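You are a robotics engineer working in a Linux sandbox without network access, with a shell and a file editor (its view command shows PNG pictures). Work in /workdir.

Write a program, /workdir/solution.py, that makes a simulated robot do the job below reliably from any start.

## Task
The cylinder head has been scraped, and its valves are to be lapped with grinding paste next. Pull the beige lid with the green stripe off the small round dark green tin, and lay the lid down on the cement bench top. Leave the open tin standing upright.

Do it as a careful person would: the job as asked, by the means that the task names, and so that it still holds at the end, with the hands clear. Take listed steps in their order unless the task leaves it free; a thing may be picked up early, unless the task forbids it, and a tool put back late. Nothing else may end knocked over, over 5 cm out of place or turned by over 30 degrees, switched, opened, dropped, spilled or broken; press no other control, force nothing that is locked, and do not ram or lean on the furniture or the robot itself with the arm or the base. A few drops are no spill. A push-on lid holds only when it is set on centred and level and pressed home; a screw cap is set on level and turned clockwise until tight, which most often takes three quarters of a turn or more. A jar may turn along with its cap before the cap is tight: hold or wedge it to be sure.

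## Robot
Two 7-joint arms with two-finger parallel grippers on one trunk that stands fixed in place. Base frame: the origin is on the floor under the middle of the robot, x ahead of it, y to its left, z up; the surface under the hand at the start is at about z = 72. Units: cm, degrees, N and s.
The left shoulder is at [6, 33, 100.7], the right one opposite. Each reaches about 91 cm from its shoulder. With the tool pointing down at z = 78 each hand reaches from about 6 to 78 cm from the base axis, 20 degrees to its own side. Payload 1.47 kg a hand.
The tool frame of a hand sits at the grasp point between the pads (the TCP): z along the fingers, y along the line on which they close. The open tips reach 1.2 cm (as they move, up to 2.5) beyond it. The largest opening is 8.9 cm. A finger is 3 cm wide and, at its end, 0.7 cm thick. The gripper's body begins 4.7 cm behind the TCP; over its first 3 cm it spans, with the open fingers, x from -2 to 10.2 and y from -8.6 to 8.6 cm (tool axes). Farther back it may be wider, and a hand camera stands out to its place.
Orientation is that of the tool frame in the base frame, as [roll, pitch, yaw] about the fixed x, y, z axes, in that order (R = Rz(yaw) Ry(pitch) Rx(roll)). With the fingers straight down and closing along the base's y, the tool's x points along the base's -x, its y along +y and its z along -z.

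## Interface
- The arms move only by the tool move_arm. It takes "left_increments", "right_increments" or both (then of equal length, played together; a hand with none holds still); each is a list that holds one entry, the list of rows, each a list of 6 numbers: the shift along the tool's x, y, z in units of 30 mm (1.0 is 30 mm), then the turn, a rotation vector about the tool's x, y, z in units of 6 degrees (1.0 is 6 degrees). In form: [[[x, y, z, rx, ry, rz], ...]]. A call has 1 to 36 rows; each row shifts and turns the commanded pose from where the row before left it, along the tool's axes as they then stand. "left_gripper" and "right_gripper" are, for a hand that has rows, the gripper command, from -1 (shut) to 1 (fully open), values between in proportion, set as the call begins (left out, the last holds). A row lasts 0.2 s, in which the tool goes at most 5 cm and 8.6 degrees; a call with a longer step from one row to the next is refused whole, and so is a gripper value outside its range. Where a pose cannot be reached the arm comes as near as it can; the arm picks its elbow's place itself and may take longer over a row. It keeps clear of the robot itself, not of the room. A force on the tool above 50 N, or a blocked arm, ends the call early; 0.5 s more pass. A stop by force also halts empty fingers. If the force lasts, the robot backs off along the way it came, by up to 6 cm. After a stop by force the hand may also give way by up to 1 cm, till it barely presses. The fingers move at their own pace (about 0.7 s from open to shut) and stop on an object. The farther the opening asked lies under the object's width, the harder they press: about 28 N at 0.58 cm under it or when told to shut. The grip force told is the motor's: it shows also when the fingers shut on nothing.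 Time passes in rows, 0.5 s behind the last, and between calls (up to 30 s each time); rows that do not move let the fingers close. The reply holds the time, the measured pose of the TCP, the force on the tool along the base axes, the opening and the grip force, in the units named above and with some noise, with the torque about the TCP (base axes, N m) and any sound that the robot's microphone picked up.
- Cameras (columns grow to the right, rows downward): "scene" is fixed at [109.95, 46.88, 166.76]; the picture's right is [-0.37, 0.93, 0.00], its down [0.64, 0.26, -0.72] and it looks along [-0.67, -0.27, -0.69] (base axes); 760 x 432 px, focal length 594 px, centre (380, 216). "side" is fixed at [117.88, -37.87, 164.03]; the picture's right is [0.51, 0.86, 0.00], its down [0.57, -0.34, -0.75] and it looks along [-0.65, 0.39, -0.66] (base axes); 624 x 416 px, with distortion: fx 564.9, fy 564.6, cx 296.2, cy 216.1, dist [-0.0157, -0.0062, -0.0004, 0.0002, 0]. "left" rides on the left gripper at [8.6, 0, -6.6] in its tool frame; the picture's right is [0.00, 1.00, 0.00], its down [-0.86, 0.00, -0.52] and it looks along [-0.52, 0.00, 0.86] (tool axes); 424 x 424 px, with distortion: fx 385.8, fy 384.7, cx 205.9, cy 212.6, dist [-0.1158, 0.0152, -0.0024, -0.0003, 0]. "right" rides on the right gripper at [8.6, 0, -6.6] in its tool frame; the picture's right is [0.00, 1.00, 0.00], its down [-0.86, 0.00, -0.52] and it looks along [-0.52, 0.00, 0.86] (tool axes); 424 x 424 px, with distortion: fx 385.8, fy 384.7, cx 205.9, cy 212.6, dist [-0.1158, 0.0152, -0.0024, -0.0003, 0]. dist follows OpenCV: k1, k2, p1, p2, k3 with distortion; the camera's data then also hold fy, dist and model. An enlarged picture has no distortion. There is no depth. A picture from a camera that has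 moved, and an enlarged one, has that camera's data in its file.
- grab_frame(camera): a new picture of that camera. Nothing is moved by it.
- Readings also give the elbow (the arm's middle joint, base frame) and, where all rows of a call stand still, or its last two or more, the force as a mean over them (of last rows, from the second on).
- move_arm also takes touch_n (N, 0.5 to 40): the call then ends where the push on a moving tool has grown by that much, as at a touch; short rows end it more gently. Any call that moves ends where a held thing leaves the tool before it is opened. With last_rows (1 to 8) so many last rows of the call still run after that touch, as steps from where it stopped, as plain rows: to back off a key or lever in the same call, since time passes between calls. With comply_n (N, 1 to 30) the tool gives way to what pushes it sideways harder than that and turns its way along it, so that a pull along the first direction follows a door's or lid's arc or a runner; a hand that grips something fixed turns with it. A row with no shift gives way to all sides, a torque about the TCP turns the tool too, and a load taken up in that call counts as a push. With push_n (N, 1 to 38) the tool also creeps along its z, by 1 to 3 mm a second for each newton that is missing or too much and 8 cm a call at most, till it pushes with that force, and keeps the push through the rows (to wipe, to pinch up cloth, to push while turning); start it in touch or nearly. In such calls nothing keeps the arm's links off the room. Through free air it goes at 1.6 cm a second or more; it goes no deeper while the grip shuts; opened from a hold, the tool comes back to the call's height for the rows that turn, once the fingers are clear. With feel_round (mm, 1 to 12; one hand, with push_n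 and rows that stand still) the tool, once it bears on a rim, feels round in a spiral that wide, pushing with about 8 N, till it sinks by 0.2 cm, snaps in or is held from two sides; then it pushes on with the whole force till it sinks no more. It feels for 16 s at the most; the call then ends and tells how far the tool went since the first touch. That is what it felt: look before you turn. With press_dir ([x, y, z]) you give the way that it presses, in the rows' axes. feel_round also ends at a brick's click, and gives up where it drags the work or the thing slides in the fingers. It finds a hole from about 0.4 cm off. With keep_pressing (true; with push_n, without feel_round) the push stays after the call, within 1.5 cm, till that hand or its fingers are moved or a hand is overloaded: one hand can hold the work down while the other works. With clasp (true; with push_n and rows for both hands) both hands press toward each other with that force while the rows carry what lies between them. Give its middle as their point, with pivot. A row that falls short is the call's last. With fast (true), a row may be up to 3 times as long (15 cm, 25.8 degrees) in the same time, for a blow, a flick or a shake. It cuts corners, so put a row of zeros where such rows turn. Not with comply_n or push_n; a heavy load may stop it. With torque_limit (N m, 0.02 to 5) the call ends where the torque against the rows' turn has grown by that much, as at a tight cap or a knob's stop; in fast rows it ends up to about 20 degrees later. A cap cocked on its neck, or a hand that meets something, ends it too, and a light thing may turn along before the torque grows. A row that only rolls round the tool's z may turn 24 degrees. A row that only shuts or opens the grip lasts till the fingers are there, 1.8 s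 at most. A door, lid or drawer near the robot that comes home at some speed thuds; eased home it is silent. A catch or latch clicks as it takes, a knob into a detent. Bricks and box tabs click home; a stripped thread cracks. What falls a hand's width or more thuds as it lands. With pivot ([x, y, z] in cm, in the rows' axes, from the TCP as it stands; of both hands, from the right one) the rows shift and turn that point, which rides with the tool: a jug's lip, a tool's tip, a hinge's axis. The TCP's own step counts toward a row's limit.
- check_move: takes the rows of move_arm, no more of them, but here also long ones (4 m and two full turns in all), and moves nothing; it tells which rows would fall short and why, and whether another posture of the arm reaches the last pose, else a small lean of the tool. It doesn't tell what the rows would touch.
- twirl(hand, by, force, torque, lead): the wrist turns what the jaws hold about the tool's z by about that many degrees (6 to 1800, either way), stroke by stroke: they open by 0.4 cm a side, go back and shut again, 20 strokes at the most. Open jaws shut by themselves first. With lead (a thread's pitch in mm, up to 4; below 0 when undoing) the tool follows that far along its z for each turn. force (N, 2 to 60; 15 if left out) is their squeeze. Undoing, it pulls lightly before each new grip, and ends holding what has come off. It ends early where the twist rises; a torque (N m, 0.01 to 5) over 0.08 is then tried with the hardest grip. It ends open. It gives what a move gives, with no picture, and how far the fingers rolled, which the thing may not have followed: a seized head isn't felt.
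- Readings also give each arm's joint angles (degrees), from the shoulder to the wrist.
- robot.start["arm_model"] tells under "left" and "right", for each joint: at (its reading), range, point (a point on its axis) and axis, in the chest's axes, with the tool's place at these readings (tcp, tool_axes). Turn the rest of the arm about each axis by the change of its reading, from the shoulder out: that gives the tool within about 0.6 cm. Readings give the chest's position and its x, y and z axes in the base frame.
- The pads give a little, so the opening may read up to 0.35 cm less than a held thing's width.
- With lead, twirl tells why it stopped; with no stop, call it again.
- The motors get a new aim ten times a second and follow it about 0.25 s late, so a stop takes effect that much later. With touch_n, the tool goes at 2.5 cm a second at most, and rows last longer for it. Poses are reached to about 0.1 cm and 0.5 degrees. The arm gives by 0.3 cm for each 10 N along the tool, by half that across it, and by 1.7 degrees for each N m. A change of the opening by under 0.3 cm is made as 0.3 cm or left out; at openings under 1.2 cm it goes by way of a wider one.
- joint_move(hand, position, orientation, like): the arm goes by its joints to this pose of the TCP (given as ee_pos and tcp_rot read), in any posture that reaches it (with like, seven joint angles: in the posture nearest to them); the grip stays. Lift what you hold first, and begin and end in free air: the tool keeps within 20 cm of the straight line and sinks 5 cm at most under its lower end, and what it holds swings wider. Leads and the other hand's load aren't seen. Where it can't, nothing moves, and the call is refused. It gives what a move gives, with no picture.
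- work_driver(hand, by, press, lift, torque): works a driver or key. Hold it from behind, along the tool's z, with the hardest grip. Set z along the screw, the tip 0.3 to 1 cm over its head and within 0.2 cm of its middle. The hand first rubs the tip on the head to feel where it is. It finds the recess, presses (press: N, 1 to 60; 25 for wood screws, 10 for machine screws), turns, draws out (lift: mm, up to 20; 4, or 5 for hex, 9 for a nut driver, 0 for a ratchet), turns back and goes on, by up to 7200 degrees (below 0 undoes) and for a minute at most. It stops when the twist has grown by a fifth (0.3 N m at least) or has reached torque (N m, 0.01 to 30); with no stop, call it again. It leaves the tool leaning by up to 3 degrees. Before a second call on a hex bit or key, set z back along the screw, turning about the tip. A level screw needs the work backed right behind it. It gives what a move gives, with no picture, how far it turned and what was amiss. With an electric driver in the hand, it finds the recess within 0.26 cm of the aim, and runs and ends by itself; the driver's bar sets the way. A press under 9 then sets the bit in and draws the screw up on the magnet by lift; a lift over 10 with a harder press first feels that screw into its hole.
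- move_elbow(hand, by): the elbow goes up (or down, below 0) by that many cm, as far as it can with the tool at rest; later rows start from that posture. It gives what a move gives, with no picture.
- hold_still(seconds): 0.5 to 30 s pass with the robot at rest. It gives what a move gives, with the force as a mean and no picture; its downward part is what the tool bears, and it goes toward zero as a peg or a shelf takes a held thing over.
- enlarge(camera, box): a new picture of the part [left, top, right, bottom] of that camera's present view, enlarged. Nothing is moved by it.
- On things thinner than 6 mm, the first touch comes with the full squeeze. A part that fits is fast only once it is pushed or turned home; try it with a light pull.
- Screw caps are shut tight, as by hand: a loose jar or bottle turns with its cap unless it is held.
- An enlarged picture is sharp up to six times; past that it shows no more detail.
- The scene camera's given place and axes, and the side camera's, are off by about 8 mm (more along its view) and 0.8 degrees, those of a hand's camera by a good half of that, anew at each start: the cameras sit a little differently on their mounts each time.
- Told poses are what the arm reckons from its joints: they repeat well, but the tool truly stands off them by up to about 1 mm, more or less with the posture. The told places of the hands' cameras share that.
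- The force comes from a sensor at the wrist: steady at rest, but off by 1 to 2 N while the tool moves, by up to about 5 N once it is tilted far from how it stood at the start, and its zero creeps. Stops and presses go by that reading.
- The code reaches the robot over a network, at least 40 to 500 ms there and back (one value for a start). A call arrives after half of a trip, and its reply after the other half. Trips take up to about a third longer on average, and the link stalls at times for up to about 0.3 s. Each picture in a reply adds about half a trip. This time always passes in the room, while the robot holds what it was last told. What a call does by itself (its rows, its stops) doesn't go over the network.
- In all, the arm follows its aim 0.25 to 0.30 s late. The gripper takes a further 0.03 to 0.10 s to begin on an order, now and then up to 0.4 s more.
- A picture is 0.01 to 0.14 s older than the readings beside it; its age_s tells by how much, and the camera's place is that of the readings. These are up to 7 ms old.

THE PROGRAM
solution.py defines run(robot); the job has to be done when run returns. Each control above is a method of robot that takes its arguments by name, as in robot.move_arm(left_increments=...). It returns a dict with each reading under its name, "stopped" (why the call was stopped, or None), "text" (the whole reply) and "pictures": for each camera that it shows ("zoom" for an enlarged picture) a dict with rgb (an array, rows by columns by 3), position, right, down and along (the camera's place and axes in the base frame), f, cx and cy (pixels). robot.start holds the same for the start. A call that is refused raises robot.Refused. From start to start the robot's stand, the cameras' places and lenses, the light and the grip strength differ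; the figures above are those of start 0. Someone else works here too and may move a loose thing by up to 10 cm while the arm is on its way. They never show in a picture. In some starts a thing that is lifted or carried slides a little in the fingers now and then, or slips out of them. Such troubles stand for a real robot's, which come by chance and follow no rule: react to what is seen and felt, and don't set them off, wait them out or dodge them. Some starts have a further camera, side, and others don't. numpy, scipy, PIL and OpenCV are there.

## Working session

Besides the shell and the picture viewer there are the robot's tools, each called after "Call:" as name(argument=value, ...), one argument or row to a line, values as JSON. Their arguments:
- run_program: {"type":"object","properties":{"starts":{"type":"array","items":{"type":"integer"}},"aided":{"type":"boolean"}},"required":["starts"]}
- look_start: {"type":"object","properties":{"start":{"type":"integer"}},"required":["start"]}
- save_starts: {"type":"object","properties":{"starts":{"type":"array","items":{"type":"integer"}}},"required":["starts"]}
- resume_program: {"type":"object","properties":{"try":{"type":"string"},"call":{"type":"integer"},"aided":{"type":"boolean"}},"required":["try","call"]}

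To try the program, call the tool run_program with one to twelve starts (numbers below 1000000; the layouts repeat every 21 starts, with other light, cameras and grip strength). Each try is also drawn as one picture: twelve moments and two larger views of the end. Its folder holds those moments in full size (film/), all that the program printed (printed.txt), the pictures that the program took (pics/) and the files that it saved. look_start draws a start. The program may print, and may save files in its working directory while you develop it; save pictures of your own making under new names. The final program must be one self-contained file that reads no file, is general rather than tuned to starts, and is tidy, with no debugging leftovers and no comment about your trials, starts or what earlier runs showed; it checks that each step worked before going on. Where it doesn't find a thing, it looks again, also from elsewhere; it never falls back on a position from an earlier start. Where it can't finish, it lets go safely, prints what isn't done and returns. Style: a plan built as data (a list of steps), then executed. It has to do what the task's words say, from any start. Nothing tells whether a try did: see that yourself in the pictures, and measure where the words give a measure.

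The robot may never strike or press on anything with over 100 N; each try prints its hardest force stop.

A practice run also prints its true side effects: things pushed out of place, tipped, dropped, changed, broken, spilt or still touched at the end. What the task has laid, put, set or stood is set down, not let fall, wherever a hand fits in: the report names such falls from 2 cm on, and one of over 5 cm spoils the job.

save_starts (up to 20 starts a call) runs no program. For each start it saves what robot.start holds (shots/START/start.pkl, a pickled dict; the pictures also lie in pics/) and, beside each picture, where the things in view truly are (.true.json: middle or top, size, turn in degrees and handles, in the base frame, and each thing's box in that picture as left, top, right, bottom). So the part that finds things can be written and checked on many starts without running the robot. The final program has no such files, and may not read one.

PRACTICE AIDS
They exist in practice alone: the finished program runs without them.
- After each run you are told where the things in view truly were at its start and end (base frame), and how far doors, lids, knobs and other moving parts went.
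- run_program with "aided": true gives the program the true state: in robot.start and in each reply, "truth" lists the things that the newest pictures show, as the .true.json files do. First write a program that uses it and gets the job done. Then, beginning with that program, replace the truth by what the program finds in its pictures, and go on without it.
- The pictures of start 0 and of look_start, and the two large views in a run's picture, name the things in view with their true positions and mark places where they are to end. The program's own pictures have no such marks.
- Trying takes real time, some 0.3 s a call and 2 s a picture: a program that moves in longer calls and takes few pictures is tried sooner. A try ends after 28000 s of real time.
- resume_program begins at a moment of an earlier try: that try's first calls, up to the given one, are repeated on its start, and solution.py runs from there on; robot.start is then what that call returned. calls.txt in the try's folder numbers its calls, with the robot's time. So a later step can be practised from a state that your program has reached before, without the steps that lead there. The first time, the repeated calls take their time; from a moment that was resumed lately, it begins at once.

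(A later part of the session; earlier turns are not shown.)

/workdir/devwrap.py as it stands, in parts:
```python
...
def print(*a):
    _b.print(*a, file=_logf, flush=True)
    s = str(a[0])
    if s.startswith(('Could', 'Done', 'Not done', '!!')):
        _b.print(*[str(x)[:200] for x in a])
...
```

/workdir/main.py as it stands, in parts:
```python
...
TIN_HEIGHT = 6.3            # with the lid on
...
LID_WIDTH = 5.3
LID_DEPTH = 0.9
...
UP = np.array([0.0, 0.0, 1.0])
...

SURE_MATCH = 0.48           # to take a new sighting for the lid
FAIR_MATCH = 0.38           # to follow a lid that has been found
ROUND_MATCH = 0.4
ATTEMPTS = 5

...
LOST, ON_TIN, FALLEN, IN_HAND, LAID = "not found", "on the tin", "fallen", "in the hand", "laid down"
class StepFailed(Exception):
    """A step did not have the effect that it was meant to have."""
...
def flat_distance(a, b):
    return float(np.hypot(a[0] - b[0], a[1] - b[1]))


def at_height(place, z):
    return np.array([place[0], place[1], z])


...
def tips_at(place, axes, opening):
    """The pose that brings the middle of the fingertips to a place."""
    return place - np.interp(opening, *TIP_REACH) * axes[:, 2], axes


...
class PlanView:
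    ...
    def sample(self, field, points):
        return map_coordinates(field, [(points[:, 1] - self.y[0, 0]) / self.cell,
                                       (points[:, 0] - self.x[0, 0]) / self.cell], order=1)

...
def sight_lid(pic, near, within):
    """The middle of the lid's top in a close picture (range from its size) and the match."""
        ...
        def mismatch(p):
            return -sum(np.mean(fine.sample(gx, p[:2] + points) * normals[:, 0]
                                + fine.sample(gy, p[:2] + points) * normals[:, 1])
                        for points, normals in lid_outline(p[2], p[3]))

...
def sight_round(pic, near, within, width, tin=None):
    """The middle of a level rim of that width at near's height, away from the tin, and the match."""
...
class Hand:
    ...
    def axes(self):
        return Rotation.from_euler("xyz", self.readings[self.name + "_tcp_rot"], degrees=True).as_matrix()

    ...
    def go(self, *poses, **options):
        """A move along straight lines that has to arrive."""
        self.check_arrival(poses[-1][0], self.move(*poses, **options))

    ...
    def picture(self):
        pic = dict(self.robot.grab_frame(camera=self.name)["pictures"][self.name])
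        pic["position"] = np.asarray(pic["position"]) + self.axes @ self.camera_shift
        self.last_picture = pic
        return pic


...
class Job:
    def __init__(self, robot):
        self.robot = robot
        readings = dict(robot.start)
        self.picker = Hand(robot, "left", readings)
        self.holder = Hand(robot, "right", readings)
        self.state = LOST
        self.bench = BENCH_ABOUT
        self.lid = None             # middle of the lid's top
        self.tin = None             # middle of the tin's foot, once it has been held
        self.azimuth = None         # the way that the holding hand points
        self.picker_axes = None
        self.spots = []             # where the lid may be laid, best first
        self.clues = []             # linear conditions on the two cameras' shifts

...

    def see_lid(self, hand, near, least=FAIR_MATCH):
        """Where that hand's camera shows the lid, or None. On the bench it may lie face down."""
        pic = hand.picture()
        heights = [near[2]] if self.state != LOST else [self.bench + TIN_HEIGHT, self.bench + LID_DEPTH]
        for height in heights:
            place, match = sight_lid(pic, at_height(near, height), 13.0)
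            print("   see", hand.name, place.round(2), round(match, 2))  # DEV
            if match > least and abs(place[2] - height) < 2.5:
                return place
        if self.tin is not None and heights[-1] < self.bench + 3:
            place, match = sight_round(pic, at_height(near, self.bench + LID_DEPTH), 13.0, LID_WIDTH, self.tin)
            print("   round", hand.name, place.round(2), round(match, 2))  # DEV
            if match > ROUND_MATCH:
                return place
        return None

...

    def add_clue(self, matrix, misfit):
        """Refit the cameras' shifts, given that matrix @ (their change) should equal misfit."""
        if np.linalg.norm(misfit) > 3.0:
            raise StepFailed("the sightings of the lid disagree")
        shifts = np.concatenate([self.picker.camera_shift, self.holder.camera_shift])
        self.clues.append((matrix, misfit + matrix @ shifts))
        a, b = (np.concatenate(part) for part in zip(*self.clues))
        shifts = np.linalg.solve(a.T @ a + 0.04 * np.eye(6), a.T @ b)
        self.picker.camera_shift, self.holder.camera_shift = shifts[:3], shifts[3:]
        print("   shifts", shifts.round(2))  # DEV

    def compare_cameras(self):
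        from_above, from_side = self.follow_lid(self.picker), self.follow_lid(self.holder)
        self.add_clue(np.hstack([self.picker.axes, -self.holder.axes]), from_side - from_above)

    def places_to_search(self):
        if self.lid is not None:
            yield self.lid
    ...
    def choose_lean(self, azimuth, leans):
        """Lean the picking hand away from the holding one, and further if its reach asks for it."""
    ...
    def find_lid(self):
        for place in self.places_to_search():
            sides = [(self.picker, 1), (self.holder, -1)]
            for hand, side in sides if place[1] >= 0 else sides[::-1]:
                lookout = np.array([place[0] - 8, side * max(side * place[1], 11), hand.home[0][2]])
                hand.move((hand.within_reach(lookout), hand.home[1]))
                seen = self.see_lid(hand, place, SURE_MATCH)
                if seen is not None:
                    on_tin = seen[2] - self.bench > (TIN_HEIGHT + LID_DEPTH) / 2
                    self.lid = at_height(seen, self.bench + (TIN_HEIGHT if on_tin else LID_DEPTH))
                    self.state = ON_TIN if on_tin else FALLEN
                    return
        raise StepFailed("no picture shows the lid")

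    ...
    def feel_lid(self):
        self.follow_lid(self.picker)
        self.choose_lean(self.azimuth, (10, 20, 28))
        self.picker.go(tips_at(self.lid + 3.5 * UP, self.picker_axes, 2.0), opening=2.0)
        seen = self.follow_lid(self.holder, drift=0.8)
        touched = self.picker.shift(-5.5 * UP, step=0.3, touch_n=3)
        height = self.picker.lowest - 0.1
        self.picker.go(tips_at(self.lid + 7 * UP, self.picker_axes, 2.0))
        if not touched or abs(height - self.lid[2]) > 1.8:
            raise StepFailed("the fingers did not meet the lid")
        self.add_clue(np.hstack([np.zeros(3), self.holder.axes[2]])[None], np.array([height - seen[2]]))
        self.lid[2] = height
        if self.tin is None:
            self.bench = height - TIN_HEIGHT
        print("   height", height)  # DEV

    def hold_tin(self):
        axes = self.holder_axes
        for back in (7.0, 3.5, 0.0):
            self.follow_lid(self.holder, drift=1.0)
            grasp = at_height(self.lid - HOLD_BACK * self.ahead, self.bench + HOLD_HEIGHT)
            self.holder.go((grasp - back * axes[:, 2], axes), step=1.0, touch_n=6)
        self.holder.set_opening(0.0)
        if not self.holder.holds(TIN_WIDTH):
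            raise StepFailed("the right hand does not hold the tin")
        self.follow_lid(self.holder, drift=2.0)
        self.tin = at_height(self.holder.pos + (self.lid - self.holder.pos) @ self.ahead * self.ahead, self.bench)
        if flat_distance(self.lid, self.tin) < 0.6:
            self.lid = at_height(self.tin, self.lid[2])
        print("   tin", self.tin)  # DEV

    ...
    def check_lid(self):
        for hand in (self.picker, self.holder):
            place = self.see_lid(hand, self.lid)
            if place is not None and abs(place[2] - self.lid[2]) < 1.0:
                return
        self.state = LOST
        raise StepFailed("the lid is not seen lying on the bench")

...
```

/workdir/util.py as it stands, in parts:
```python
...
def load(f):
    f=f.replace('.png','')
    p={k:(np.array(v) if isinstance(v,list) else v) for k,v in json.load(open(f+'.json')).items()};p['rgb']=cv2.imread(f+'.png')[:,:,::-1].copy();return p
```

View /workdir/runs/009_start4/film.png

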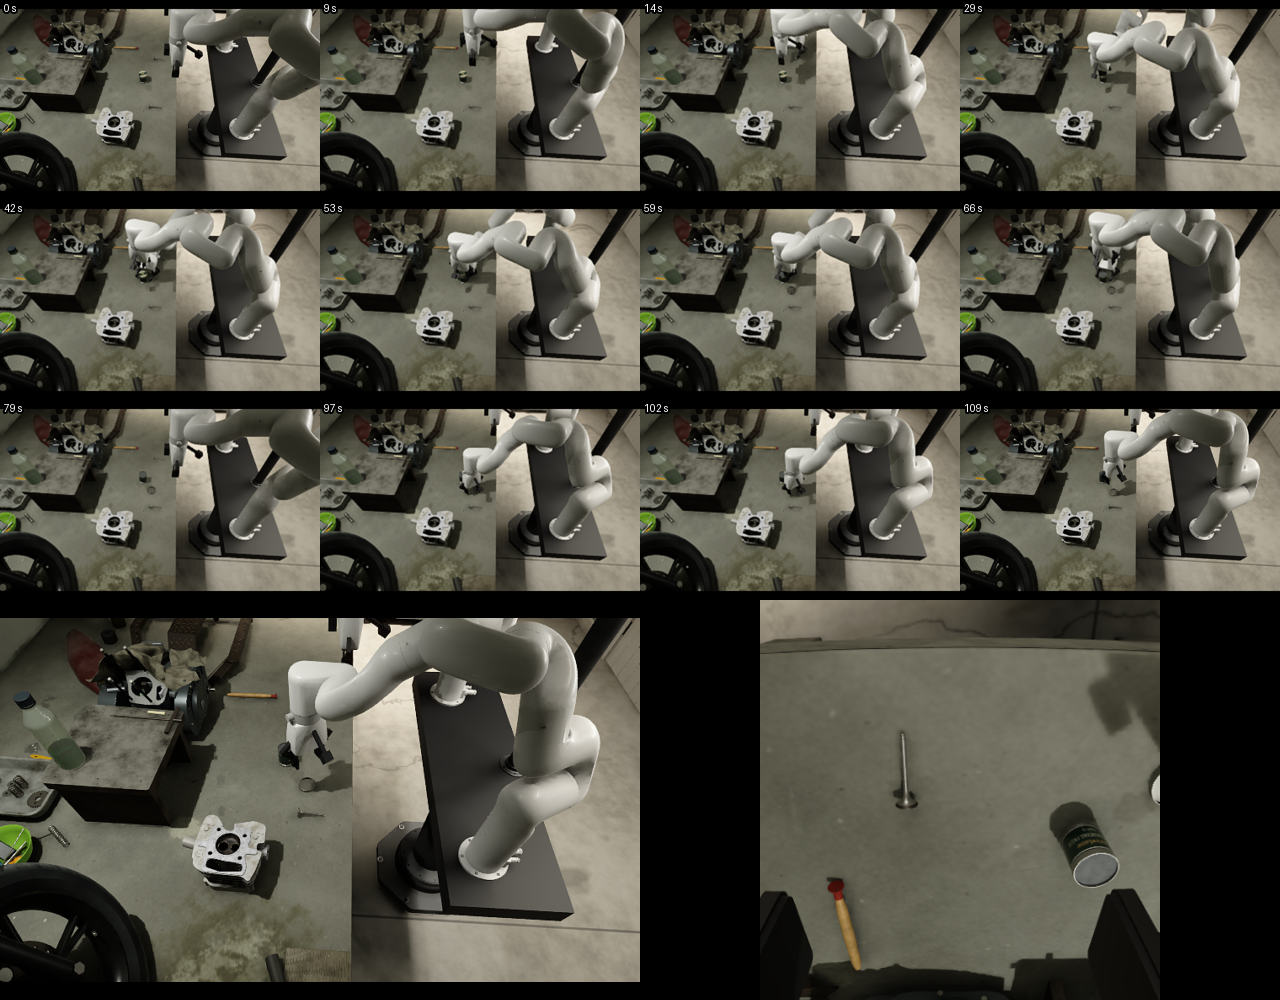

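```bash
cd /workdir && sed -n '/== pick the fallen/,$p' runs/009_start4/log.txt | cut -c1-200; python -c "
import pickle;s=pickle.load(open('shots/0/start.pkl','rb'));print(s['arm_model']['left']['range'])
for i in range(0,40,3):
    s=pickle.load(open(f'shots/{i}/start.pkl','rb'));print(s['left_ee_pos'],s['left_joint angles'],s['right_ee_pos'],s['right_joint angles'])"
```

```text
== pick the fallen lid up
    #55 t83.2 r [44.05, -14.11, 100.37] [-180.0, -0.1, -179.9] F [0.2, -0.5, 0.0] w 8.83 0.1 [80, -15, -49, 121, -12, 70, -144]  
    #56 t90.0 l [54.96, 8.99, 88.9] [-180.0, -0.2, 126.8] F [0.3, -0.1, -0.1] w 8.88 0.0 [63, 24, -42, 105, 19, 58, 140]  
   see left [63.02 -1.82 70.48] 0.35
   round left [54.98  9.03 72.9 ] 0.69
    #59 t92.5 l [55.01, 9.08, 82.1] [-180.0, 0.0, 126.8] F [0.0, 0.2, 0.2] w 6.88 0.1 [60, 30, -38, 109, 24, 49, 137]  
   see left [55.46  8.03 70.66] 0.34
   round left [54.98  8.83 72.9 ] 0.58
    #61 t94.7 l [54.99, 8.76, 77.32] [-180.0, 0.0, 126.8] F [0.0, -0.3, 0.1] w 6.88 0.1 [58, 36, -34, 109, 28, 44, 134]  
    #62 t96.7 l [55.02, 8.87, 74.47] [-180.0, 0.0, 126.8] F [-0.1, -0.1, -0.1] w 6.88 0.0 [56, 39, -32, 109, 30, 41, 133]  
    #63 t98.4 l [54.99, 8.85, 74.48] [180.0, 0.0, 127.3] F [0.0, -0.1, 0.1] w 5.45 27.7 [56, 39, -32, 109, 30, 41, 133]  
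    #64 t100.0 l [54.99, 8.82, 76.01] [180.0, 0.0, 127.2] F [0.0, -0.1, -0.2] w 5.45 27.9 [57, 37, -33, 109, 29, 42, 134]  
      TRUE paste tin lid [55.1, 8.7, 74.0] tilt 180 yaw 134.0
== staged event
== lay the lid down
    #66 t102.0 l [53.8, 10.46, 75.74] [180.0, 0.0, 126.8] F [-0.1, -0.1, -0.1] w 5.45 27.7 [57, 35, -33, 114, 29, 40, 132]  
      TRUE paste tin lid [53.9, 10.4, 73.7] tilt 180 yaw 133.0
    #67 t104.3 l [53.77, 10.42, 74.47] [180.0, 0.0, 126.8] F [0.1, -0.1, 0.5] w 5.45 27.4 [56, 36, -32, 113, 30, 39, 132] stopped in row 8 (left hand): the force on the tool changed by as much as was 
      TRUE paste tin lid [53.9, 10.3, 72.5] tilt 180 yaw 133.0
    #68 t105.5 l [53.76, 10.42, 74.47] [180.0, 0.0, 126.8] F [-0.1, 0.0, 0.2] w 6.65 0.1 [56, 36, -32, 113, 30, 39, 132]  
    #69 t107.5 l [53.75, 10.48, 85.46] [179.9, 0.2, 126.8] F [0.1, -0.4, -0.2] w 6.65 0.0 [62, 24, -40, 112, 19, 51, 139]  
== let go of the tin
== check the lid
   see left [52.52 10.31 75.21] 0.26
   round left [53.68 10.33 72.9 ] 0.63
== check the tin
   mouth right [60.98  1.23 77.8 ] 0.77
Done: the lid lies on the bench and the open tin stands upright.
[[-175.0, 175.0], [-116.0, 118.0], [-175.0, 175.0], [-3.0, 181.0], [-175.0, 175.0], [-95.0, 178.0], [-175.0, 175.0]]
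[43.23, 16.57, 103.45] [39.5, -14.3, -14.0, 120.3, -3.7, 73.7, -153.0] [41.89, -19.7, 101.85] [80.4, -30.7, -49.1, 126.0, -23.4, 76.4, -138.6]
[42.7, 17.79, 102.6] [39.1, -16.2, -14.7, 123.4, -4.2, 72.5, -153.7] [43.7, -15.27, 104.71] [83.2, -20.2, -49.6, 116.2, -15.6, 77.7, -141.2]
[43.41, 16.08, 100.05] [78.4, -19.6, -48.1, 124.2, -15.4, 69.9, -142.6] [44.15, -13.95, 101.82] [83.3, -16.5, -50.9, 118.7, -13.3, 72.3, -142.3]
[44.44, 25.06, 101.67] [75.0, -29.8, -52.3, 124.4, -24.0, 76.1, -147.2] [43.79, -15.01, 100.2] [83.4, -18.9, -51.9, 122.5, -15.5, 70.0, -141.5]
[46.59, 17.96, 97.24] [39.0, -7.4, -17.9, 123.8, -2.6, 63.3, -157.6] [42.06, -19.25, 104.13] [82.0, -30.4, -48.7, 122.0, -22.8, 80.0, -138.3]
[43.78, 15.0, 101.21] [39.8, -11.6, -13.2, 121.5, -2.8, 69.8, -152.2] [54.43, -26.26, 100.07] [-69.9, 27.1, 91.0, 107.1, -28.1, 75.2, -150.9]
[43.83, 14.94, 106.21] [40.2, -12.2, -13.2, 113.9, -2.8, 77.9, -152.1] [41.41, -20.71, 103.04] [79.3, -33.0, -47.7, 125.4, -24.3, 79.2, -138.5]
[42.05, 19.26, 101.44] [38.8, -18.5, -15.9, 127.1, -5.1, 70.8, -154.8] [44.19, -13.74, 103.22] [83.4, -16.3, -50.3, 116.4, -12.9, 74.5, -142.3]
[42.17, 19.04, 101.8] [38.6, -18.2, -15.3, 126.3, -5.1, 71.3, -154.5] [54.15, -17.42, 97.56] [-52.9, 41.4, 91.0, 104.8, -42.2, 79.6, -132.3]
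[59.94, 23.04, 98.96] [-25.6, 18.5, 42.2, 94.8, -13.0, 71.6, -160.8] [43.58, -15.56, 99.67] [83.3, -20.0, -52.1, 123.8, -16.8, 69.6, -141.0]
[40.81, 21.87, 102.35] [37.5, -23.1, -16.8, 129.1, -6.7, 73.1, -156.0] [44.0, -14.37, 103.3] [83.3, -17.8, -50.3, 117.1, -14.1, 74.9, -141.8]
[48.33, 22.68, 99.41] [93.6, -26.7, -69.3, 119.4, -26.2, 72.4, -145.1] [46.76, -23.05, 96.77] [81.3, -21.0, -61.4, 126.2, -20.3, 65.7, -149.6]
[42.93, 17.26, 105.42] [39.5, -15.7, -14.3, 118.2, -3.9, 77.0, -153.4] [43.97, -14.19, 105.89] [83.3, -17.7, -49.3, 113.0, -13.4, 79.1, -141.9]
[43.68, 15.39, 99.48] [39.5, -11.7, -13.4, 124.4, -3.0, 66.9, -152.6] [43.74, -15.24, 101.84] [83.2, -19.7, -50.9, 120.4, -15.9, 72.9, -141.2]
```

```bash
cd /workdir && python - <<'EOF'
s=open('main.py').read()
def rep(a,b):
    global s
    assert s.count(a)==1,(s.count(a),a)
    s=s.replace(a,b)
rep('''            return -sum(np.mean(fine.sample(gx, p[:2] + points) * normals[:, 0]
                                + fine.sample(gy, p[:2] + points) * normals[:, 1])
''','''            return -sum((fine.sample(gx, p[:2] + points) * normals[:, 0]
                         + fine.sample(gy, p[:2] + points) * normals[:, 1]).clip(0).mean()
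''')
rep('''SURE_MATCH = 0.48           # to take a new sighting for the lid
FAIR_MATCH = 0.38           # to follow a lid that has been found
ROUND_MATCH = 0.4
''','''GOOD_MATCH = 0.46           # of an outline with a picture's edges, from 0 to 1
''')
old=s[s.index("    def see_lid("):s.index("    def add_clue(")]
new='''    def see_lid(self, hand, near, within=13.0):
        """Where that hand's camera shows the lid, or None. On the bench it may lie face down."""
        pic = hand.picture()
        heights = [self.bench + TIN_HEIGHT, self.bench + LID_DEPTH] if self.state == LOST else [near[2]]
        for height in heights:
            place, match = sight_lid(pic, at_height(near, height), within)
            print("   see", hand.name, place.round(2), round(match, 2))  # DEV
            if match > GOOD_MATCH and abs(place[2] - height) < 2.5:
                return place
        if self.tin is not None and self.state != ON_TIN:
            place, match = sight_round(pic, at_height(near, self.bench + LID_DEPTH), within, LID_WIDTH, self.tin)
            print("   round", hand.name, place.round(2), round(match, 2))  # DEV
            if match > GOOD_MATCH:
                return place
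        return None

    def follow_lid(self, *hands, drift=13.0):
        """Bring the lid's place up to date from the first of these hands' cameras that shows it."""
        for hand in hands:
            place = self.see_lid(hand, self.lid, drift + 2.0)
            if place is not None and flat_distance(place, self.lid) < drift:
                self.lid = at_height(place, self.lid[2])
                return
        raise StepFailed("the lid is no longer seen where it was")

'''
rep(old,new)
rep('''        from_above, from_side = self.follow_lid(self.picker), self.follow_lid(self.holder)
        self.add_clue(np.hstack([self.picker.axes, -self.holder.axes]), from_side - from_above)
''','''        from_above, from_side = self.see_lid(self.picker, self.lid), self.see_lid(self.holder, self.lid)
        if from_above is not None and from_side is not None:
            self.add_clue(np.hstack([self.picker.axes, -self.holder.axes]), from_side - from_above)
''')
rep("seen = self.see_lid(hand, place, SURE_MATCH)","seen = self.see_lid(hand, place)")
rep('''        self.follow_lid(self.holder)
        self.holder.go(''','''        self.follow_lid(self.holder, self.picker)
        self.holder.go(''')
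rep('''        self.follow_lid(self.picker)
        self.choose_lean(self.azimuth, (10, 20, 28))
        self.picker.go(tips_at(self.lid + 3.5 * UP, self.picker_axes, 2.0), opening=2.0)
        seen = self.follow_lid(self.holder, drift=0.8)
''','''        self.follow_lid(self.picker, self.holder, drift=2.0)
        seen = self.see_lid(self.holder, self.lid, 3.0)
        self.choose_lean(self.azimuth, (10, 20, 28))
        self.picker.go(tips_at(self.lid + 3.5 * UP, self.picker_axes, 2.0), opening=2.0)
        self.follow_lid(self.holder, self.picker, drift=1.5)
''')
rep('''        self.add_clue(np.hstack([np.zeros(3), self.holder.axes[2]])[None], np.array([height - seen[2]]))
''','''        if seen is not None:
            self.add_clue(np.hstack([np.zeros(3), self.holder.axes[2]])[None], np.array([height - seen[2]]))
''')
rep("self.follow_lid(self.holder, drift=1.0)","self.follow_lid(self.holder, self.picker, drift=1.5)")
rep("self.follow_lid(self.holder, drift=2.0)","self.follow_lid(self.holder, self.picker, drift=2.0)")
rep("abs(place[2] - self.lid[2]) < 1.0","abs(place[2] - self.lid[2]) < 1.5")
rep("if match > ROUND_MATCH:\n                return\n","if match > GOOD_MATCH:\n                return\n")
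rep("        self.spots = [] ","        self.unloaded = None        # the picking hand's force reading before it grips\n        self.spots = [] ")
open('main.py','w').write(s)
EOF
python - <<'EOF'
import pickle
for i in range(40):
    s=pickle.load(open(f'/workdir/shots/{i}/start.pkl','rb'));l=s['left_joint angles'];r=s['right_joint angles']
    if abs(l[0]-39)>5 or abs(r[0]-82)>5: print(i,s['left_ee_pos'],l[:3],s['right_ee_pos'],r[:3])
EOF
cd /workdir; python mkdev.py "{22:('find','move',(9.5,0)),24:('find','move',(-10,0)),25:('find','move',(7,-7)),27:('find','move',(3,9.5)),28:('find','move',(7,7)),33:('find','move',(-6,8)),23:('find','move',(-5,-8.6)),0:('find','move',(0,-10))}"
```

```text
1 [40.58, 22.24, 106.39] [51.9, -26.3, -27.5] [42.14, -19.11, 102.22] [81.0, -29.3, -49.3]
2 [41.22, 21.01, 106.38] [52.6, -23.9, -27.3] [43.62, -15.63, 98.87] [83.4, -19.7, -52.6]
6 [43.41, 16.08, 100.05] [78.4, -19.6, -48.1] [44.15, -13.95, 101.82] [83.3, -16.5, -50.9]
8 [56.34, 20.01, 98.66] [127.6, -37.5, -93.9] [48.41, -22.46, 100.74] [102.0, -37.1, -70.7]
9 [44.44, 25.06, 101.67] [75.0, -29.8, -52.3] [43.79, -15.01, 100.2] [83.4, -18.9, -51.9]
10 [48.8, 21.84, 95.36] [105.7, -38.2, -77.5] [55.2, -23.68, 98.4] [-62.0, 33.4, 88.7]
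13 [43.07, 16.97, 105.83] [39.6, -15.3, -14.1] [56.21, -27.73, 96.26] [114.9, -39.9, -90.9]
15 [43.78, 15.0, 101.21] [39.8, -11.6, -13.2] [54.43, -26.26, 100.07] [-69.9, 27.1, 91.0]
16 [41.62, 20.26, 103.75] [38.4, -20.4, -15.9] [49.65, -16.06, 96.3] [15.7, 0.0, 5.5]
17 [49.51, 19.61, 96.46] [15.8, -2.5, 1.2] [43.41, -15.88, 102.97] [83.0, -21.7, -50.2]
19 [43.81, 14.97, 98.6] [39.5, -10.7, -13.1] [59.61, -18.56, 96.22] [-24.7, 22.9, 47.4]
22 [43.51, 15.83, 100.32] [39.4, -12.6, -13.6] [53.75, -23.87, 98.21] [-67.4, 26.4, 89.9]
24 [42.17, 19.04, 101.8] [38.6, -18.2, -15.3] [54.15, -17.42, 97.56] [-52.9, 41.4, 91.0]
25 [47.41, 24.58, 99.5] [88.9, -30.0, -65.6] [43.92, -14.61, 102.81] [83.3, -18.4, -50.5]
26 [42.96, 17.32, 101.04] [39.0, -15.1, -14.4] [57.06, -21.57, 96.63] [-53.4, 41.3, 86.0]
27 [59.94, 23.04, 98.96] [-25.6, 18.5, 42.2] [43.58, -15.56, 99.67] [83.3, -20.0, -52.1]
29 [46.57, 16.18, 95.6] [35.2, -5.1, -12.3] [52.43, -17.67, 96.19] [-57.7, 33.6, 90.0]
33 [48.33, 22.68, 99.41] [93.6, -26.7, -69.3] [46.76, -23.05, 96.77] [81.3, -21.0, -61.4]
34 [42.0, 19.54, 105.41] [38.5, -19.2, -15.2] [53.27, -19.05, 97.56] [-58.6, 35.5, 91.2]
35 [41.94, 19.65, 106.39] [63.8, -23.9, -35.3] [60.66, -18.66, 95.81] [-24.0, 25.4, 47.3]
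37 [48.73, 21.93, 98.94] [95.9, -25.2, -71.5] [43.13, -16.72, 103.89] [82.6, -23.7, -49.4]
38 [45.28, 22.23, 102.94] [73.8, -23.0, -49.8] [41.09, -21.31, 106.37] [79.4, -34.2, -45.7]
```

Call:
run_program(
  starts=[22,24,25,27,28,33,23,0],
  aided=true,
)

```text
start 22: the program ran to its end; ended at 181 s after 140 calls; force stops 0; side effects: none; picture: runs/010_start22/film.png
truly, at the start (base frame, cm): grinding paste tin middle [61.0, 1.0, 74.9], turned -90.0 degrees; cement bench top top [63.0, 1.0, 72.0], turned -90.0 degrees; small exhaust valve middle [51.9, -19.0, 72.7], turned -90.0 degrees; large intake valve middle [51.9, 21.0, 72.8], turned -90.0 degrees; paste tin lid middle [61.0, 1.0, 77.9], turned -90.0 degrees; lapping stick middle [77.0, -29.1, 72.9], turned -90.0 degrees; cylinder head middle [72.5, 37.5, 77.0], turned -90.0 degrees; small rag middle [94.8, -25.4, 89.8], its own corners [[88.7, -22.3, 89.1], [90.9, -29.7, 87.7], [100.9, -28.4, 90.9], [99.0, -20.5, 90.1]], 79% lying open; narrow oily rag middle [96.7, -15.4, 90.1], its own corners [[89.1, -16.5, 88.7], [96.2, -23.1, 89.6], [103.7, -14.7, 92.1], [96.3, -8.1, 91.6]], 76% lying open
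truly, at the end (base frame, cm): grinding paste tin middle [69.5, 2.4, 74.9], turned -87.0 degrees; cement bench top top [63.0, 1.0, 72.0], turned -90.0 degrees; paste tin lid middle [72.3, 10.9, 72.4], turned -85.0 degrees; split pin middle [87.7, 10.5, 72.1], turned -152.0 degrees; T-handle scraper middle [98.2, 4.9, 91.4], turned 177.0 degrees; small exhaust valve middle [51.9, -19.0, 72.7], turned -90.0 degrees; large intake valve middle [51.9, 21.0, 72.8], turned -90.0 degrees; cream-handled pick middle [98.5, 2.3, 91.3], turned -6.0 degrees; cylinder head middle [72.5, 37.5, 77.0], turned -90.0 degrees; lapping stick middle [77.0, -29.1, 72.9], turned -90.0 degrees; low wooden stool middle [103.2, 14.3, 81.5], turned -90.0 degrees; narrow oily rag middle [96.7, -15.4, 90.1], its own corners [[89.1, -16.5, 88.7], [96.2, -23.1, 89.6], [103.7, -14.7, 92.1], [96.3, -8.1, 91.6]], 76% lying open; small rag middle [94.8, -25.4, 89.8], its own corners [[88.7, -22.3, 89.1], [90.9, -29.7, 87.7], [100.9, -28.4, 90.9], [99.0, -20.5, 90.1]], 79% lying open; engine crankcase middle [104.4, -16.3, 87.9], turned -90.0 degrees; petrol bottle middle [111.6, 21.1, 101.0], turned -90.0 degrees; large oily rag middle [108.0, -18.9, 93.0], its own corners [[100.7, -28.1, 89.7], [111.8, -29.9, 89.6], [120.3, -8.8, 92.7], [98.6, -13.8, 90.6]], 29% lying open
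!! tin now [70.5  1.  74.9]
Could not lay the lid down: no free spot for the lid
Could not bring the right hand to the tin's side: it found no way there; nothing moved
Done: the lid lies on the bench and the open tin stands upright.

start 24: the program ran to its end; ended at 108 s after 60 calls; force stops 0; side effects: paste tin was pushed out of place; picture: runs/010_start24/film.png
truly, at the start (base frame, cm): grinding paste tin middle [51.0, 1.0, 74.9], turned -90.0 degrees; cement bench top top [53.0, 1.0, 72.0], turned -90.0 degrees; small exhaust valve middle [41.9, -19.0, 72.7], turned -90.0 degrees; paste tin lid middle [51.0, 1.0, 77.9], turned -90.0 degrees; large intake valve middle [41.9, 21.0, 72.8], turned -90.0 degrees; lapping stick middle [67.0, -29.1, 72.9], turned -90.0 degrees; small rag middle [84.8, -25.4, 89.8], its own corners [[78.7, -22.3, 89.1], [80.9, -29.7, 87.7], [90.9, -28.4, 90.9], [89.0, -20.5, 90.1]], 79% lying open; narrow oily rag middle [86.7, -15.4, 90.1], its own corners [[79.1, -16.5, 88.7], [86.2, -23.1, 89.6], [93.7, -14.7, 92.1], [86.3, -8.1, 91.6]], 76% lying open; cylinder head middle [62.5, 37.5, 77.0], turned -90.0 degrees; T-handle scraper middle [88.2, 4.9, 91.4], turned 177.0 degrees; cream-handled pick middle [88.5, 2.3, 91.3], turned -6.0 degrees; engine crankcase middle [94.4, -16.3, 87.9], turned -90.0 degrees; large oily rag middle [98.0, -18.9, 93.0], its own corners [[90.7, -28.1, 89.7], [101.8, -29.9, 89.6], [110.3, -8.8, 92.7], [88.6, -13.8, 90.6]], 29% lying open; split pin middle [77.7, 10.5, 72.1], turned -152.0 degrees
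truly, at the end (base frame, cm): grinding paste tin middle [41.1, 1.1, 74.9], turned -89.0 degrees; cement bench top top [53.0, 1.0, 72.0], turned -90.0 degrees; paste tin lid middle [53.8, 3.3, 72.4], turned -91.0 degrees; small exhaust valve middle [41.9, -19.0, 72.7], turned -90.0 degrees; large intake valve middle [41.9, 21.0, 72.8], turned -90.0 degrees; T-handle scraper middle [88.2, 4.9, 91.4], turned 177.0 degrees; cream-handled pick middle [88.5, 2.3, 91.3], turned -6.0 degrees; cylinder head middle [62.5, 37.5, 77.0], turned -90.0 degrees; lapping stick middle [67.0, -29.1, 72.9], turned -90.0 degrees; narrow oily rag middle [86.7, -15.4, 90.1], its own corners [[79.1, -16.5, 88.7], [86.2, -23.1, 89.6], [93.7, -14.7, 92.1], [86.3, -8.1, 91.6]], 76% lying open; low wooden stool middle [93.2, 14.3, 81.5], turned -90.0 degrees; small rag middle [84.8, -25.4, 89.8], its own corners [[78.7, -22.3, 89.1], [80.9, -29.7, 87.7], [90.9, -28.4, 90.9], [89.0, -20.5, 90.1]], 79% lying open
!! tin now [41.1  1.1 74.9]
Done: the lid lies on the bench and the open tin stands upright.

start 25: the program ran to its end; ended at 221 s after 125 calls; force stops 0; side effects: paste tin was pushed out of place; picture: runs/010_start25/film.png
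truly, at the start (base frame, cm): grinding paste tin middle [61.0, 1.0, 74.9], turned -90.0 degrees; cement bench top top [63.0, 1.0, 72.0], turned -90.0 degrees; large intake valve middle [51.9, 21.0, 72.8], turned -90.0 degrees; small exhaust valve middle [51.9, -19.0, 72.7], turned -90.0 degrees; paste tin lid middle [61.0, 1.0, 77.9], turned -90.0 degrees; cylinder head middle [72.5, 37.5, 77.0], turned -90.0 degrees
truly, at the end (base frame, cm): grinding paste tin middle [68.6, -5.4, 74.9], turned -84.0 degrees; cement bench top top [63.0, 1.0, 72.0], turned -90.0 degrees; large intake valve middle [51.9, 21.0, 72.8], turned -90.0 degrees; small exhaust valve middle [51.9, -19.0, 72.7], turned -90.0 degrees; cylinder head middle [72.5, 37.5, 77.0], turned -90.0 degrees; paste tin lid middle [68.6, -5.4, 77.9], turned -84.0 degrees
!! tin now [68.6 -5.4 74.9]
Could not feel the lid's height: the left hand does not reach the lid
Could not feel the lid's height: the left hand does not reach the lid
Could not feel the lid's height: the left hand does not reach the lid
Could not feel the lid's height: the left hand does not reach the lid
Could not feel the lid's height: the left hand does not reach the lid
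Not done: could not feel the lid's height.

start 27: the program ran to its end; ended at 118 s after 61 calls; force stops 0; side effects: paste tin was pushed out of place; picture: runs/010_start27/film.png
truly, at the start (base frame, cm): grinding paste tin middle [51.0, 1.0, 74.9], turned -90.0 degrees; cement bench top top [53.0, 1.0, 72.0], turned -90.0 degrees; cylinder head middle [62.5, 37.5, 77.0], turned -90.0 degrees; small exhaust valve middle [41.9, -19.0, 72.7], turned -90.0 degrees; paste tin lid middle [51.0, 1.0, 77.9], turned -90.0 degrees; T-handle scraper middle [88.2, 4.9, 91.4], turned 177.0 degrees; large intake valve middle [41.9, 21.0, 72.8], turned -90.0 degrees; cream-handled pick middle [88.5, 2.3, 91.3], turned -6.0 degrees; split pin middle [77.7, 10.5, 72.1], turned -152.0 degrees; low wooden stool middle [93.2, 14.3, 81.5], turned -90.0 degrees; lapping stick middle [67.0, -29.1, 72.9], turned -90.0 degrees; petrol bottle middle [101.6, 21.1, 101.0], turned -90.0 degrees; bottle cap middle [101.6, 21.1, 110.5], turned -90.0 degrees; small rag middle [84.8, -25.4, 89.8], its own corners [[78.7, -22.3, 89.1], [80.9, -29.7, 87.7], [90.9, -28.4, 90.9], [89.0, -20.5, 90.1]], 79% lying open; narrow oily rag middle [86.7, -15.4, 90.1], its own corners [[79.1, -16.5, 88.7], [86.2, -23.1, 89.6], [93.7, -14.7, 92.1], [86.3, -8.1, 91.6]], 76% lying open
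truly, at the end (base frame, cm): grinding paste tin middle [54.1, 10.6, 74.9], turned -90.0 degrees; cement bench top top [53.0, 1.0, 72.0], turned -90.0 degrees; paste tin lid middle [66.4, 12.5, 72.4], turned -95.0 degrees; split pin middle [77.7, 10.5, 72.1], turned -152.0 degrees; T-handle scraper middle [88.2, 4.9, 91.4], turned 177.0 degrees; cream-handled pick middle [88.5, 2.3, 91.3], turned -6.0 degrees; large intake valve middle [41.9, 21.0, 72.8], turned -90.0 degrees; cylinder head middle [62.5, 37.5, 77.0], turned -90.0 degrees; low wooden stool middle [93.2, 14.3, 81.5], turned -90.0 degrees; small exhaust valve middle [41.9, -19.0, 72.7], turned -90.0 degrees; narrow oily rag middle [86.7, -15.4, 90.1], its own corners [[79.1, -16.5, 88.7], [86.2, -23.1, 89.6], [93.7, -14.7, 92.1], [86.3, -8.1, 91.6]], 76% lying open; lapping stick middle [67.0, -29.1, 72.9], turned -90.0 degrees; petrol bottle middle [101.6, 21.1, 101.0], turned -90.0 degrees; engine crankcase middle [94.4, -16.3, 87.9], turned -90.0 degrees; small rag middle [84.8, -25.4, 89.8], its own corners [[78.7, -22.3, 89.1], [80.9, -29.7, 87.7], [90.9, -28.4, 90.9], [89.0, -20.5, 90.1]], 79% lying open; bottle cap middle [101.6, 21.1, 110.5], turned -90.0 degrees
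!! tin now [53.9 10.6 74.9]
Done: the lid lies on the bench and the open tin stands upright.

start 28: the program ran to its end; ended at 87 s after 60 calls; force stops 0; side effects: paste tin was pushed out of place; picture: runs/010_start28/film.png
truly, at the start (base frame, cm): grinding paste tin middle [61.0, 1.0, 74.9], turned -90.0 degrees; cement bench top top [63.0, 1.0, 72.0], turned -90.0 degrees; small exhaust valve middle [51.9, -19.0, 72.7], turned -90.0 degrees; large intake valve middle [51.9, 21.0, 72.8], turned -90.0 degrees; paste tin lid middle [61.0, 1.0, 77.9], turned -90.0 degrees; cylinder head middle [72.5, 37.5, 77.0], turned -90.0 degrees
truly, at the end (base frame, cm): grinding paste tin middle [67.9, 8.0, 74.9], turned -90.0 degrees; cement bench top top [63.0, 1.0, 72.0], turned -90.0 degrees; paste tin lid middle [62.7, 15.6, 72.4], turned -89.0 degrees; large intake valve middle [51.9, 21.0, 72.8], turned -90.0 degrees; cylinder head middle [72.5, 37.5, 77.0], turned -90.0 degrees; small exhaust valve middle [51.9, -19.0, 72.7], turned -90.0 degrees; T-handle scraper middle [98.2, 4.9, 91.4], turned 177.0 degrees; split pin middle [87.7, 10.5, 72.1], turned -152.0 degrees; cream-handled pick middle [98.5, 2.3, 91.3], turned -6.0 degrees; lapping stick middle [77.0, -29.1, 72.9], turned -90.0 degrees; narrow oily rag middle [96.7, -15.4, 90.1], its own corners [[89.1, -16.5, 88.7], [96.2, -23.1, 89.6], [103.7, -14.7, 92.1], [96.3, -8.1, 91.6]], 76% lying open; small rag middle [94.8, -25.4, 89.8], its own corners [[88.7, -22.3, 89.1], [90.9, -29.7, 87.7], [100.9, -28.4, 90.9], [99.0, -20.5, 90.1]], 79% lying open; low wooden stool middle [103.2, 14.3, 81.5], turned -90.0 degrees; engine crankcase middle [104.4, -16.3, 87.9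], turned -90.0 degrees
!! tin now [68.   7.9 74.9]
Done: the lid lies on the bench and the open tin stands upright.

start 33: the program ran to its end; ended at 93 s after 61 calls; force stops 0; side effects: paste tin was pushed out of place; picture: runs/010_start33/film.png
truly, at the start (base frame, cm): grinding paste tin middle [56.0, 1.0, 74.9], turned -90.0 degrees; cement bench top top [58.0, 1.0, 72.0], turned -90.0 degrees; small exhaust valve middle [46.9, -19.0, 72.7], turned -90.0 degrees; large intake valve middle [46.9, 21.0, 72.8], turned -90.0 degrees; paste tin lid middle [56.0, 1.0, 77.9], turned -90.0 degrees; cylinder head middle [67.5, 37.5, 77.0], turned -90.0 degrees; lapping stick middle [72.0, -29.1, 72.9], turned -90.0 degrees; T-handle scraper middle [93.2, 4.9, 91.4], turned 177.0 degrees; small rag middle [89.8, -25.4, 89.8], its own corners [[83.7, -22.3, 89.1], [85.9, -29.7, 87.7], [95.9, -28.4, 90.9], [94.0, -20.5, 90.1]], 79% lying open
truly, at the end (base frame, cm): grinding paste tin middle [50.1, 9.1, 74.9], turned -90.0 degrees; cement bench top top [58.0, 1.0, 72.0], turned -90.0 degrees; paste tin lid middle [62.8, 11.7, 72.4], turned -92.0 degrees; large intake valve middle [46.9, 21.0, 72.8], turned -90.0 degrees; split pin middle [82.7, 10.5, 72.1], turned -152.0 degrees; small exhaust valve middle [46.9, -19.0, 72.7], turned -90.0 degrees; T-handle scraper middle [93.2, 4.9, 91.4], turned 177.0 degrees; cylinder head middle [67.5, 37.5, 77.0], turned -90.0 degrees; cream-handled pick middle [93.5, 2.3, 91.3], turned -6.0 degrees; low wooden stool middle [98.2, 14.3, 81.5], turned -90.0 degrees; lapping stick middle [72.0, -29.1, 72.9], turned -90.0 degrees; narrow oily rag middle [91.7, -15.4, 90.1], its own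 corners [[84.1, -16.5, 88.7], [91.2, -23.1, 89.6], [98.7, -14.7, 92.1], [91.3, -8.1, 91.6]], 76% lying open
!! tin now [49.9  9.  74.9]
Done: the lid lies on the bench and the open tin stands upright.

start 23: the program ran to its end; ended at 88 s after 60 calls; force stops 0; side effects: exhaust valve was pushed out of place; paste tin was pushed out of place; picture: runs/010_start23/film.png
truly, at the start (base frame, cm): grinding paste tin middle [56.0, 1.0, 74.9], turned -90.0 degrees; cement bench top top [58.0, 1.0, 72.0], turned -90.0 degrees; small exhaust valve middle [46.9, -19.0, 72.7], turned -90.0 degrees; large intake valve middle [46.9, 21.0, 72.8], turned -90.0 degrees; paste tin lid middle [56.0, 1.0, 77.9], turned -90.0 degrees; cylinder head middle [67.5, 37.5, 77.0], turned -90.0 degrees; lapping stick middle [72.0, -29.1, 72.9], turned -90.0 degrees
truly, at the end (base frame, cm): grinding paste tin middle [51.1, -7.7, 74.9], turned -91.0 degrees; cement bench top top [58.0, 1.0, 72.0], turned -90.0 degrees; paste tin lid middle [49.8, 1.7, 72.4], turned -90.0 degrees; small exhaust valve middle [46.5, -16.0, 72.7], turned 110.0 degrees; large intake valve middle [46.9, 21.0, 72.8], turned -90.0 degrees; lapping stick middle [72.0, -29.1, 72.9], turned -90.0 degrees; split pin middle [82.7, 10.5, 72.1], turned -152.0 degrees; T-handle scraper middle [93.2, 4.9, 91.4], turned 177.0 degrees; cylinder head middle [67.5, 37.5, 77.0], turned -90.0 degrees; cream-handled pick middle [93.5, 2.3, 91.3], turned -6.0 degrees; small rag middle [89.8, -25.4, 89.8], its own corners [[83.7, -22.3, 89.1], [85.9, -29.7, 87.7], [95.9, -28.4, 90.9], [94.0, -20.5, 90.1]], 79% lying open; narrow oily rag middle [91.7, -15.4, 90.1], its own corners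 [[84.1, -16.5, 88.7], [91.2, -23.1, 89.6], [98.7, -14.7, 92.1], [91.3, -8.1, 91.6]], 76% lying open
!! tin now [51.  -7.7 74.9]
Done: the lid lies on the bench and the open tin stands upright.

start 0: the program ran to its end; ended at 88 s after 61 calls; force stops 0; side effects: paste tin was pushed out of place; picture: runs/010_start0/film.png
truly, at the start (base frame, cm): grinding paste tin middle [51.0, 1.0, 74.9], turned -90.0 degrees; cement bench top top [53.0, 1.0, 72.0], turned -90.0 degrees; small exhaust valve middle [41.9, -19.0, 72.7], turned -90.0 degrees; large intake valve middle [41.9, 21.0, 72.8], turned -90.0 degrees; paste tin lid middle [51.0, 1.0, 77.9], turned -90.0 degrees; cylinder head middle [62.5, 37.5, 77.0], turned -90.0 degrees; lapping stick middle [67.0, -29.1, 72.9], turned -90.0 degrees; T-handle scraper middle [88.2, 4.9, 91.4], turned 177.0 degrees; small rag middle [84.8, -25.4, 89.8], its own corners [[78.7, -22.3, 89.1], [80.9, -29.7, 87.7], [90.9, -28.4, 90.9], [89.0, -20.5, 90.1]], 79% lying open
truly, at the end (base frame, cm): grinding paste tin middle [50.8, -9.0, 74.9], turned -90.0 degrees; cement bench top top [53.0, 1.0, 72.0], turned -90.0 degrees; paste tin lid middle [54.0, -1.2, 72.4], turned -88.0 degrees; small exhaust valve middle [41.9, -17.8, 72.7], turned -84.0 degrees; lapping stick middle [67.0, -29.1, 72.9], turned -90.0 degrees; large intake valve middle [41.9, 21.0, 72.8], turned -90.0 degrees; split pin middle [77.7, 10.5, 72.1], turned -152.0 degrees; T-handle scraper middle [88.2, 4.9, 91.4], turned 177.0 degrees; cream-handled pick middle [88.5, 2.3, 91.3], turned -6.0 degrees; narrow oily rag middle [86.7, -15.4, 90.1], its own corners [[79.1, -16.5, 88.7], [86.2, -23.1, 89.6], [93.7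, -14.7, 92.1], [86.3, -8.1, 91.6]], 76% lying open; small rag middle [84.8, -25.4, 89.8], its own corners [[78.7, -22.3, 89.1], [80.9, -29.7, 87.7], [90.9, -28.4, 90.9], [89.0, -20.5, 90.1]], 79% lying open; cylinder head middle [62.5, 37.5, 77.0], turned -90.0 degrees; low wooden stool middle [93.2, 14.3, 81.5], turned -90.0 degrees; engine crankcase middle [94.4, -16.3, 87.9], turned -90.0 degrees
!! tin now [50.9 -9.1 74.9]
Done: the lid lies on the bench and the open tin stands upright.
```

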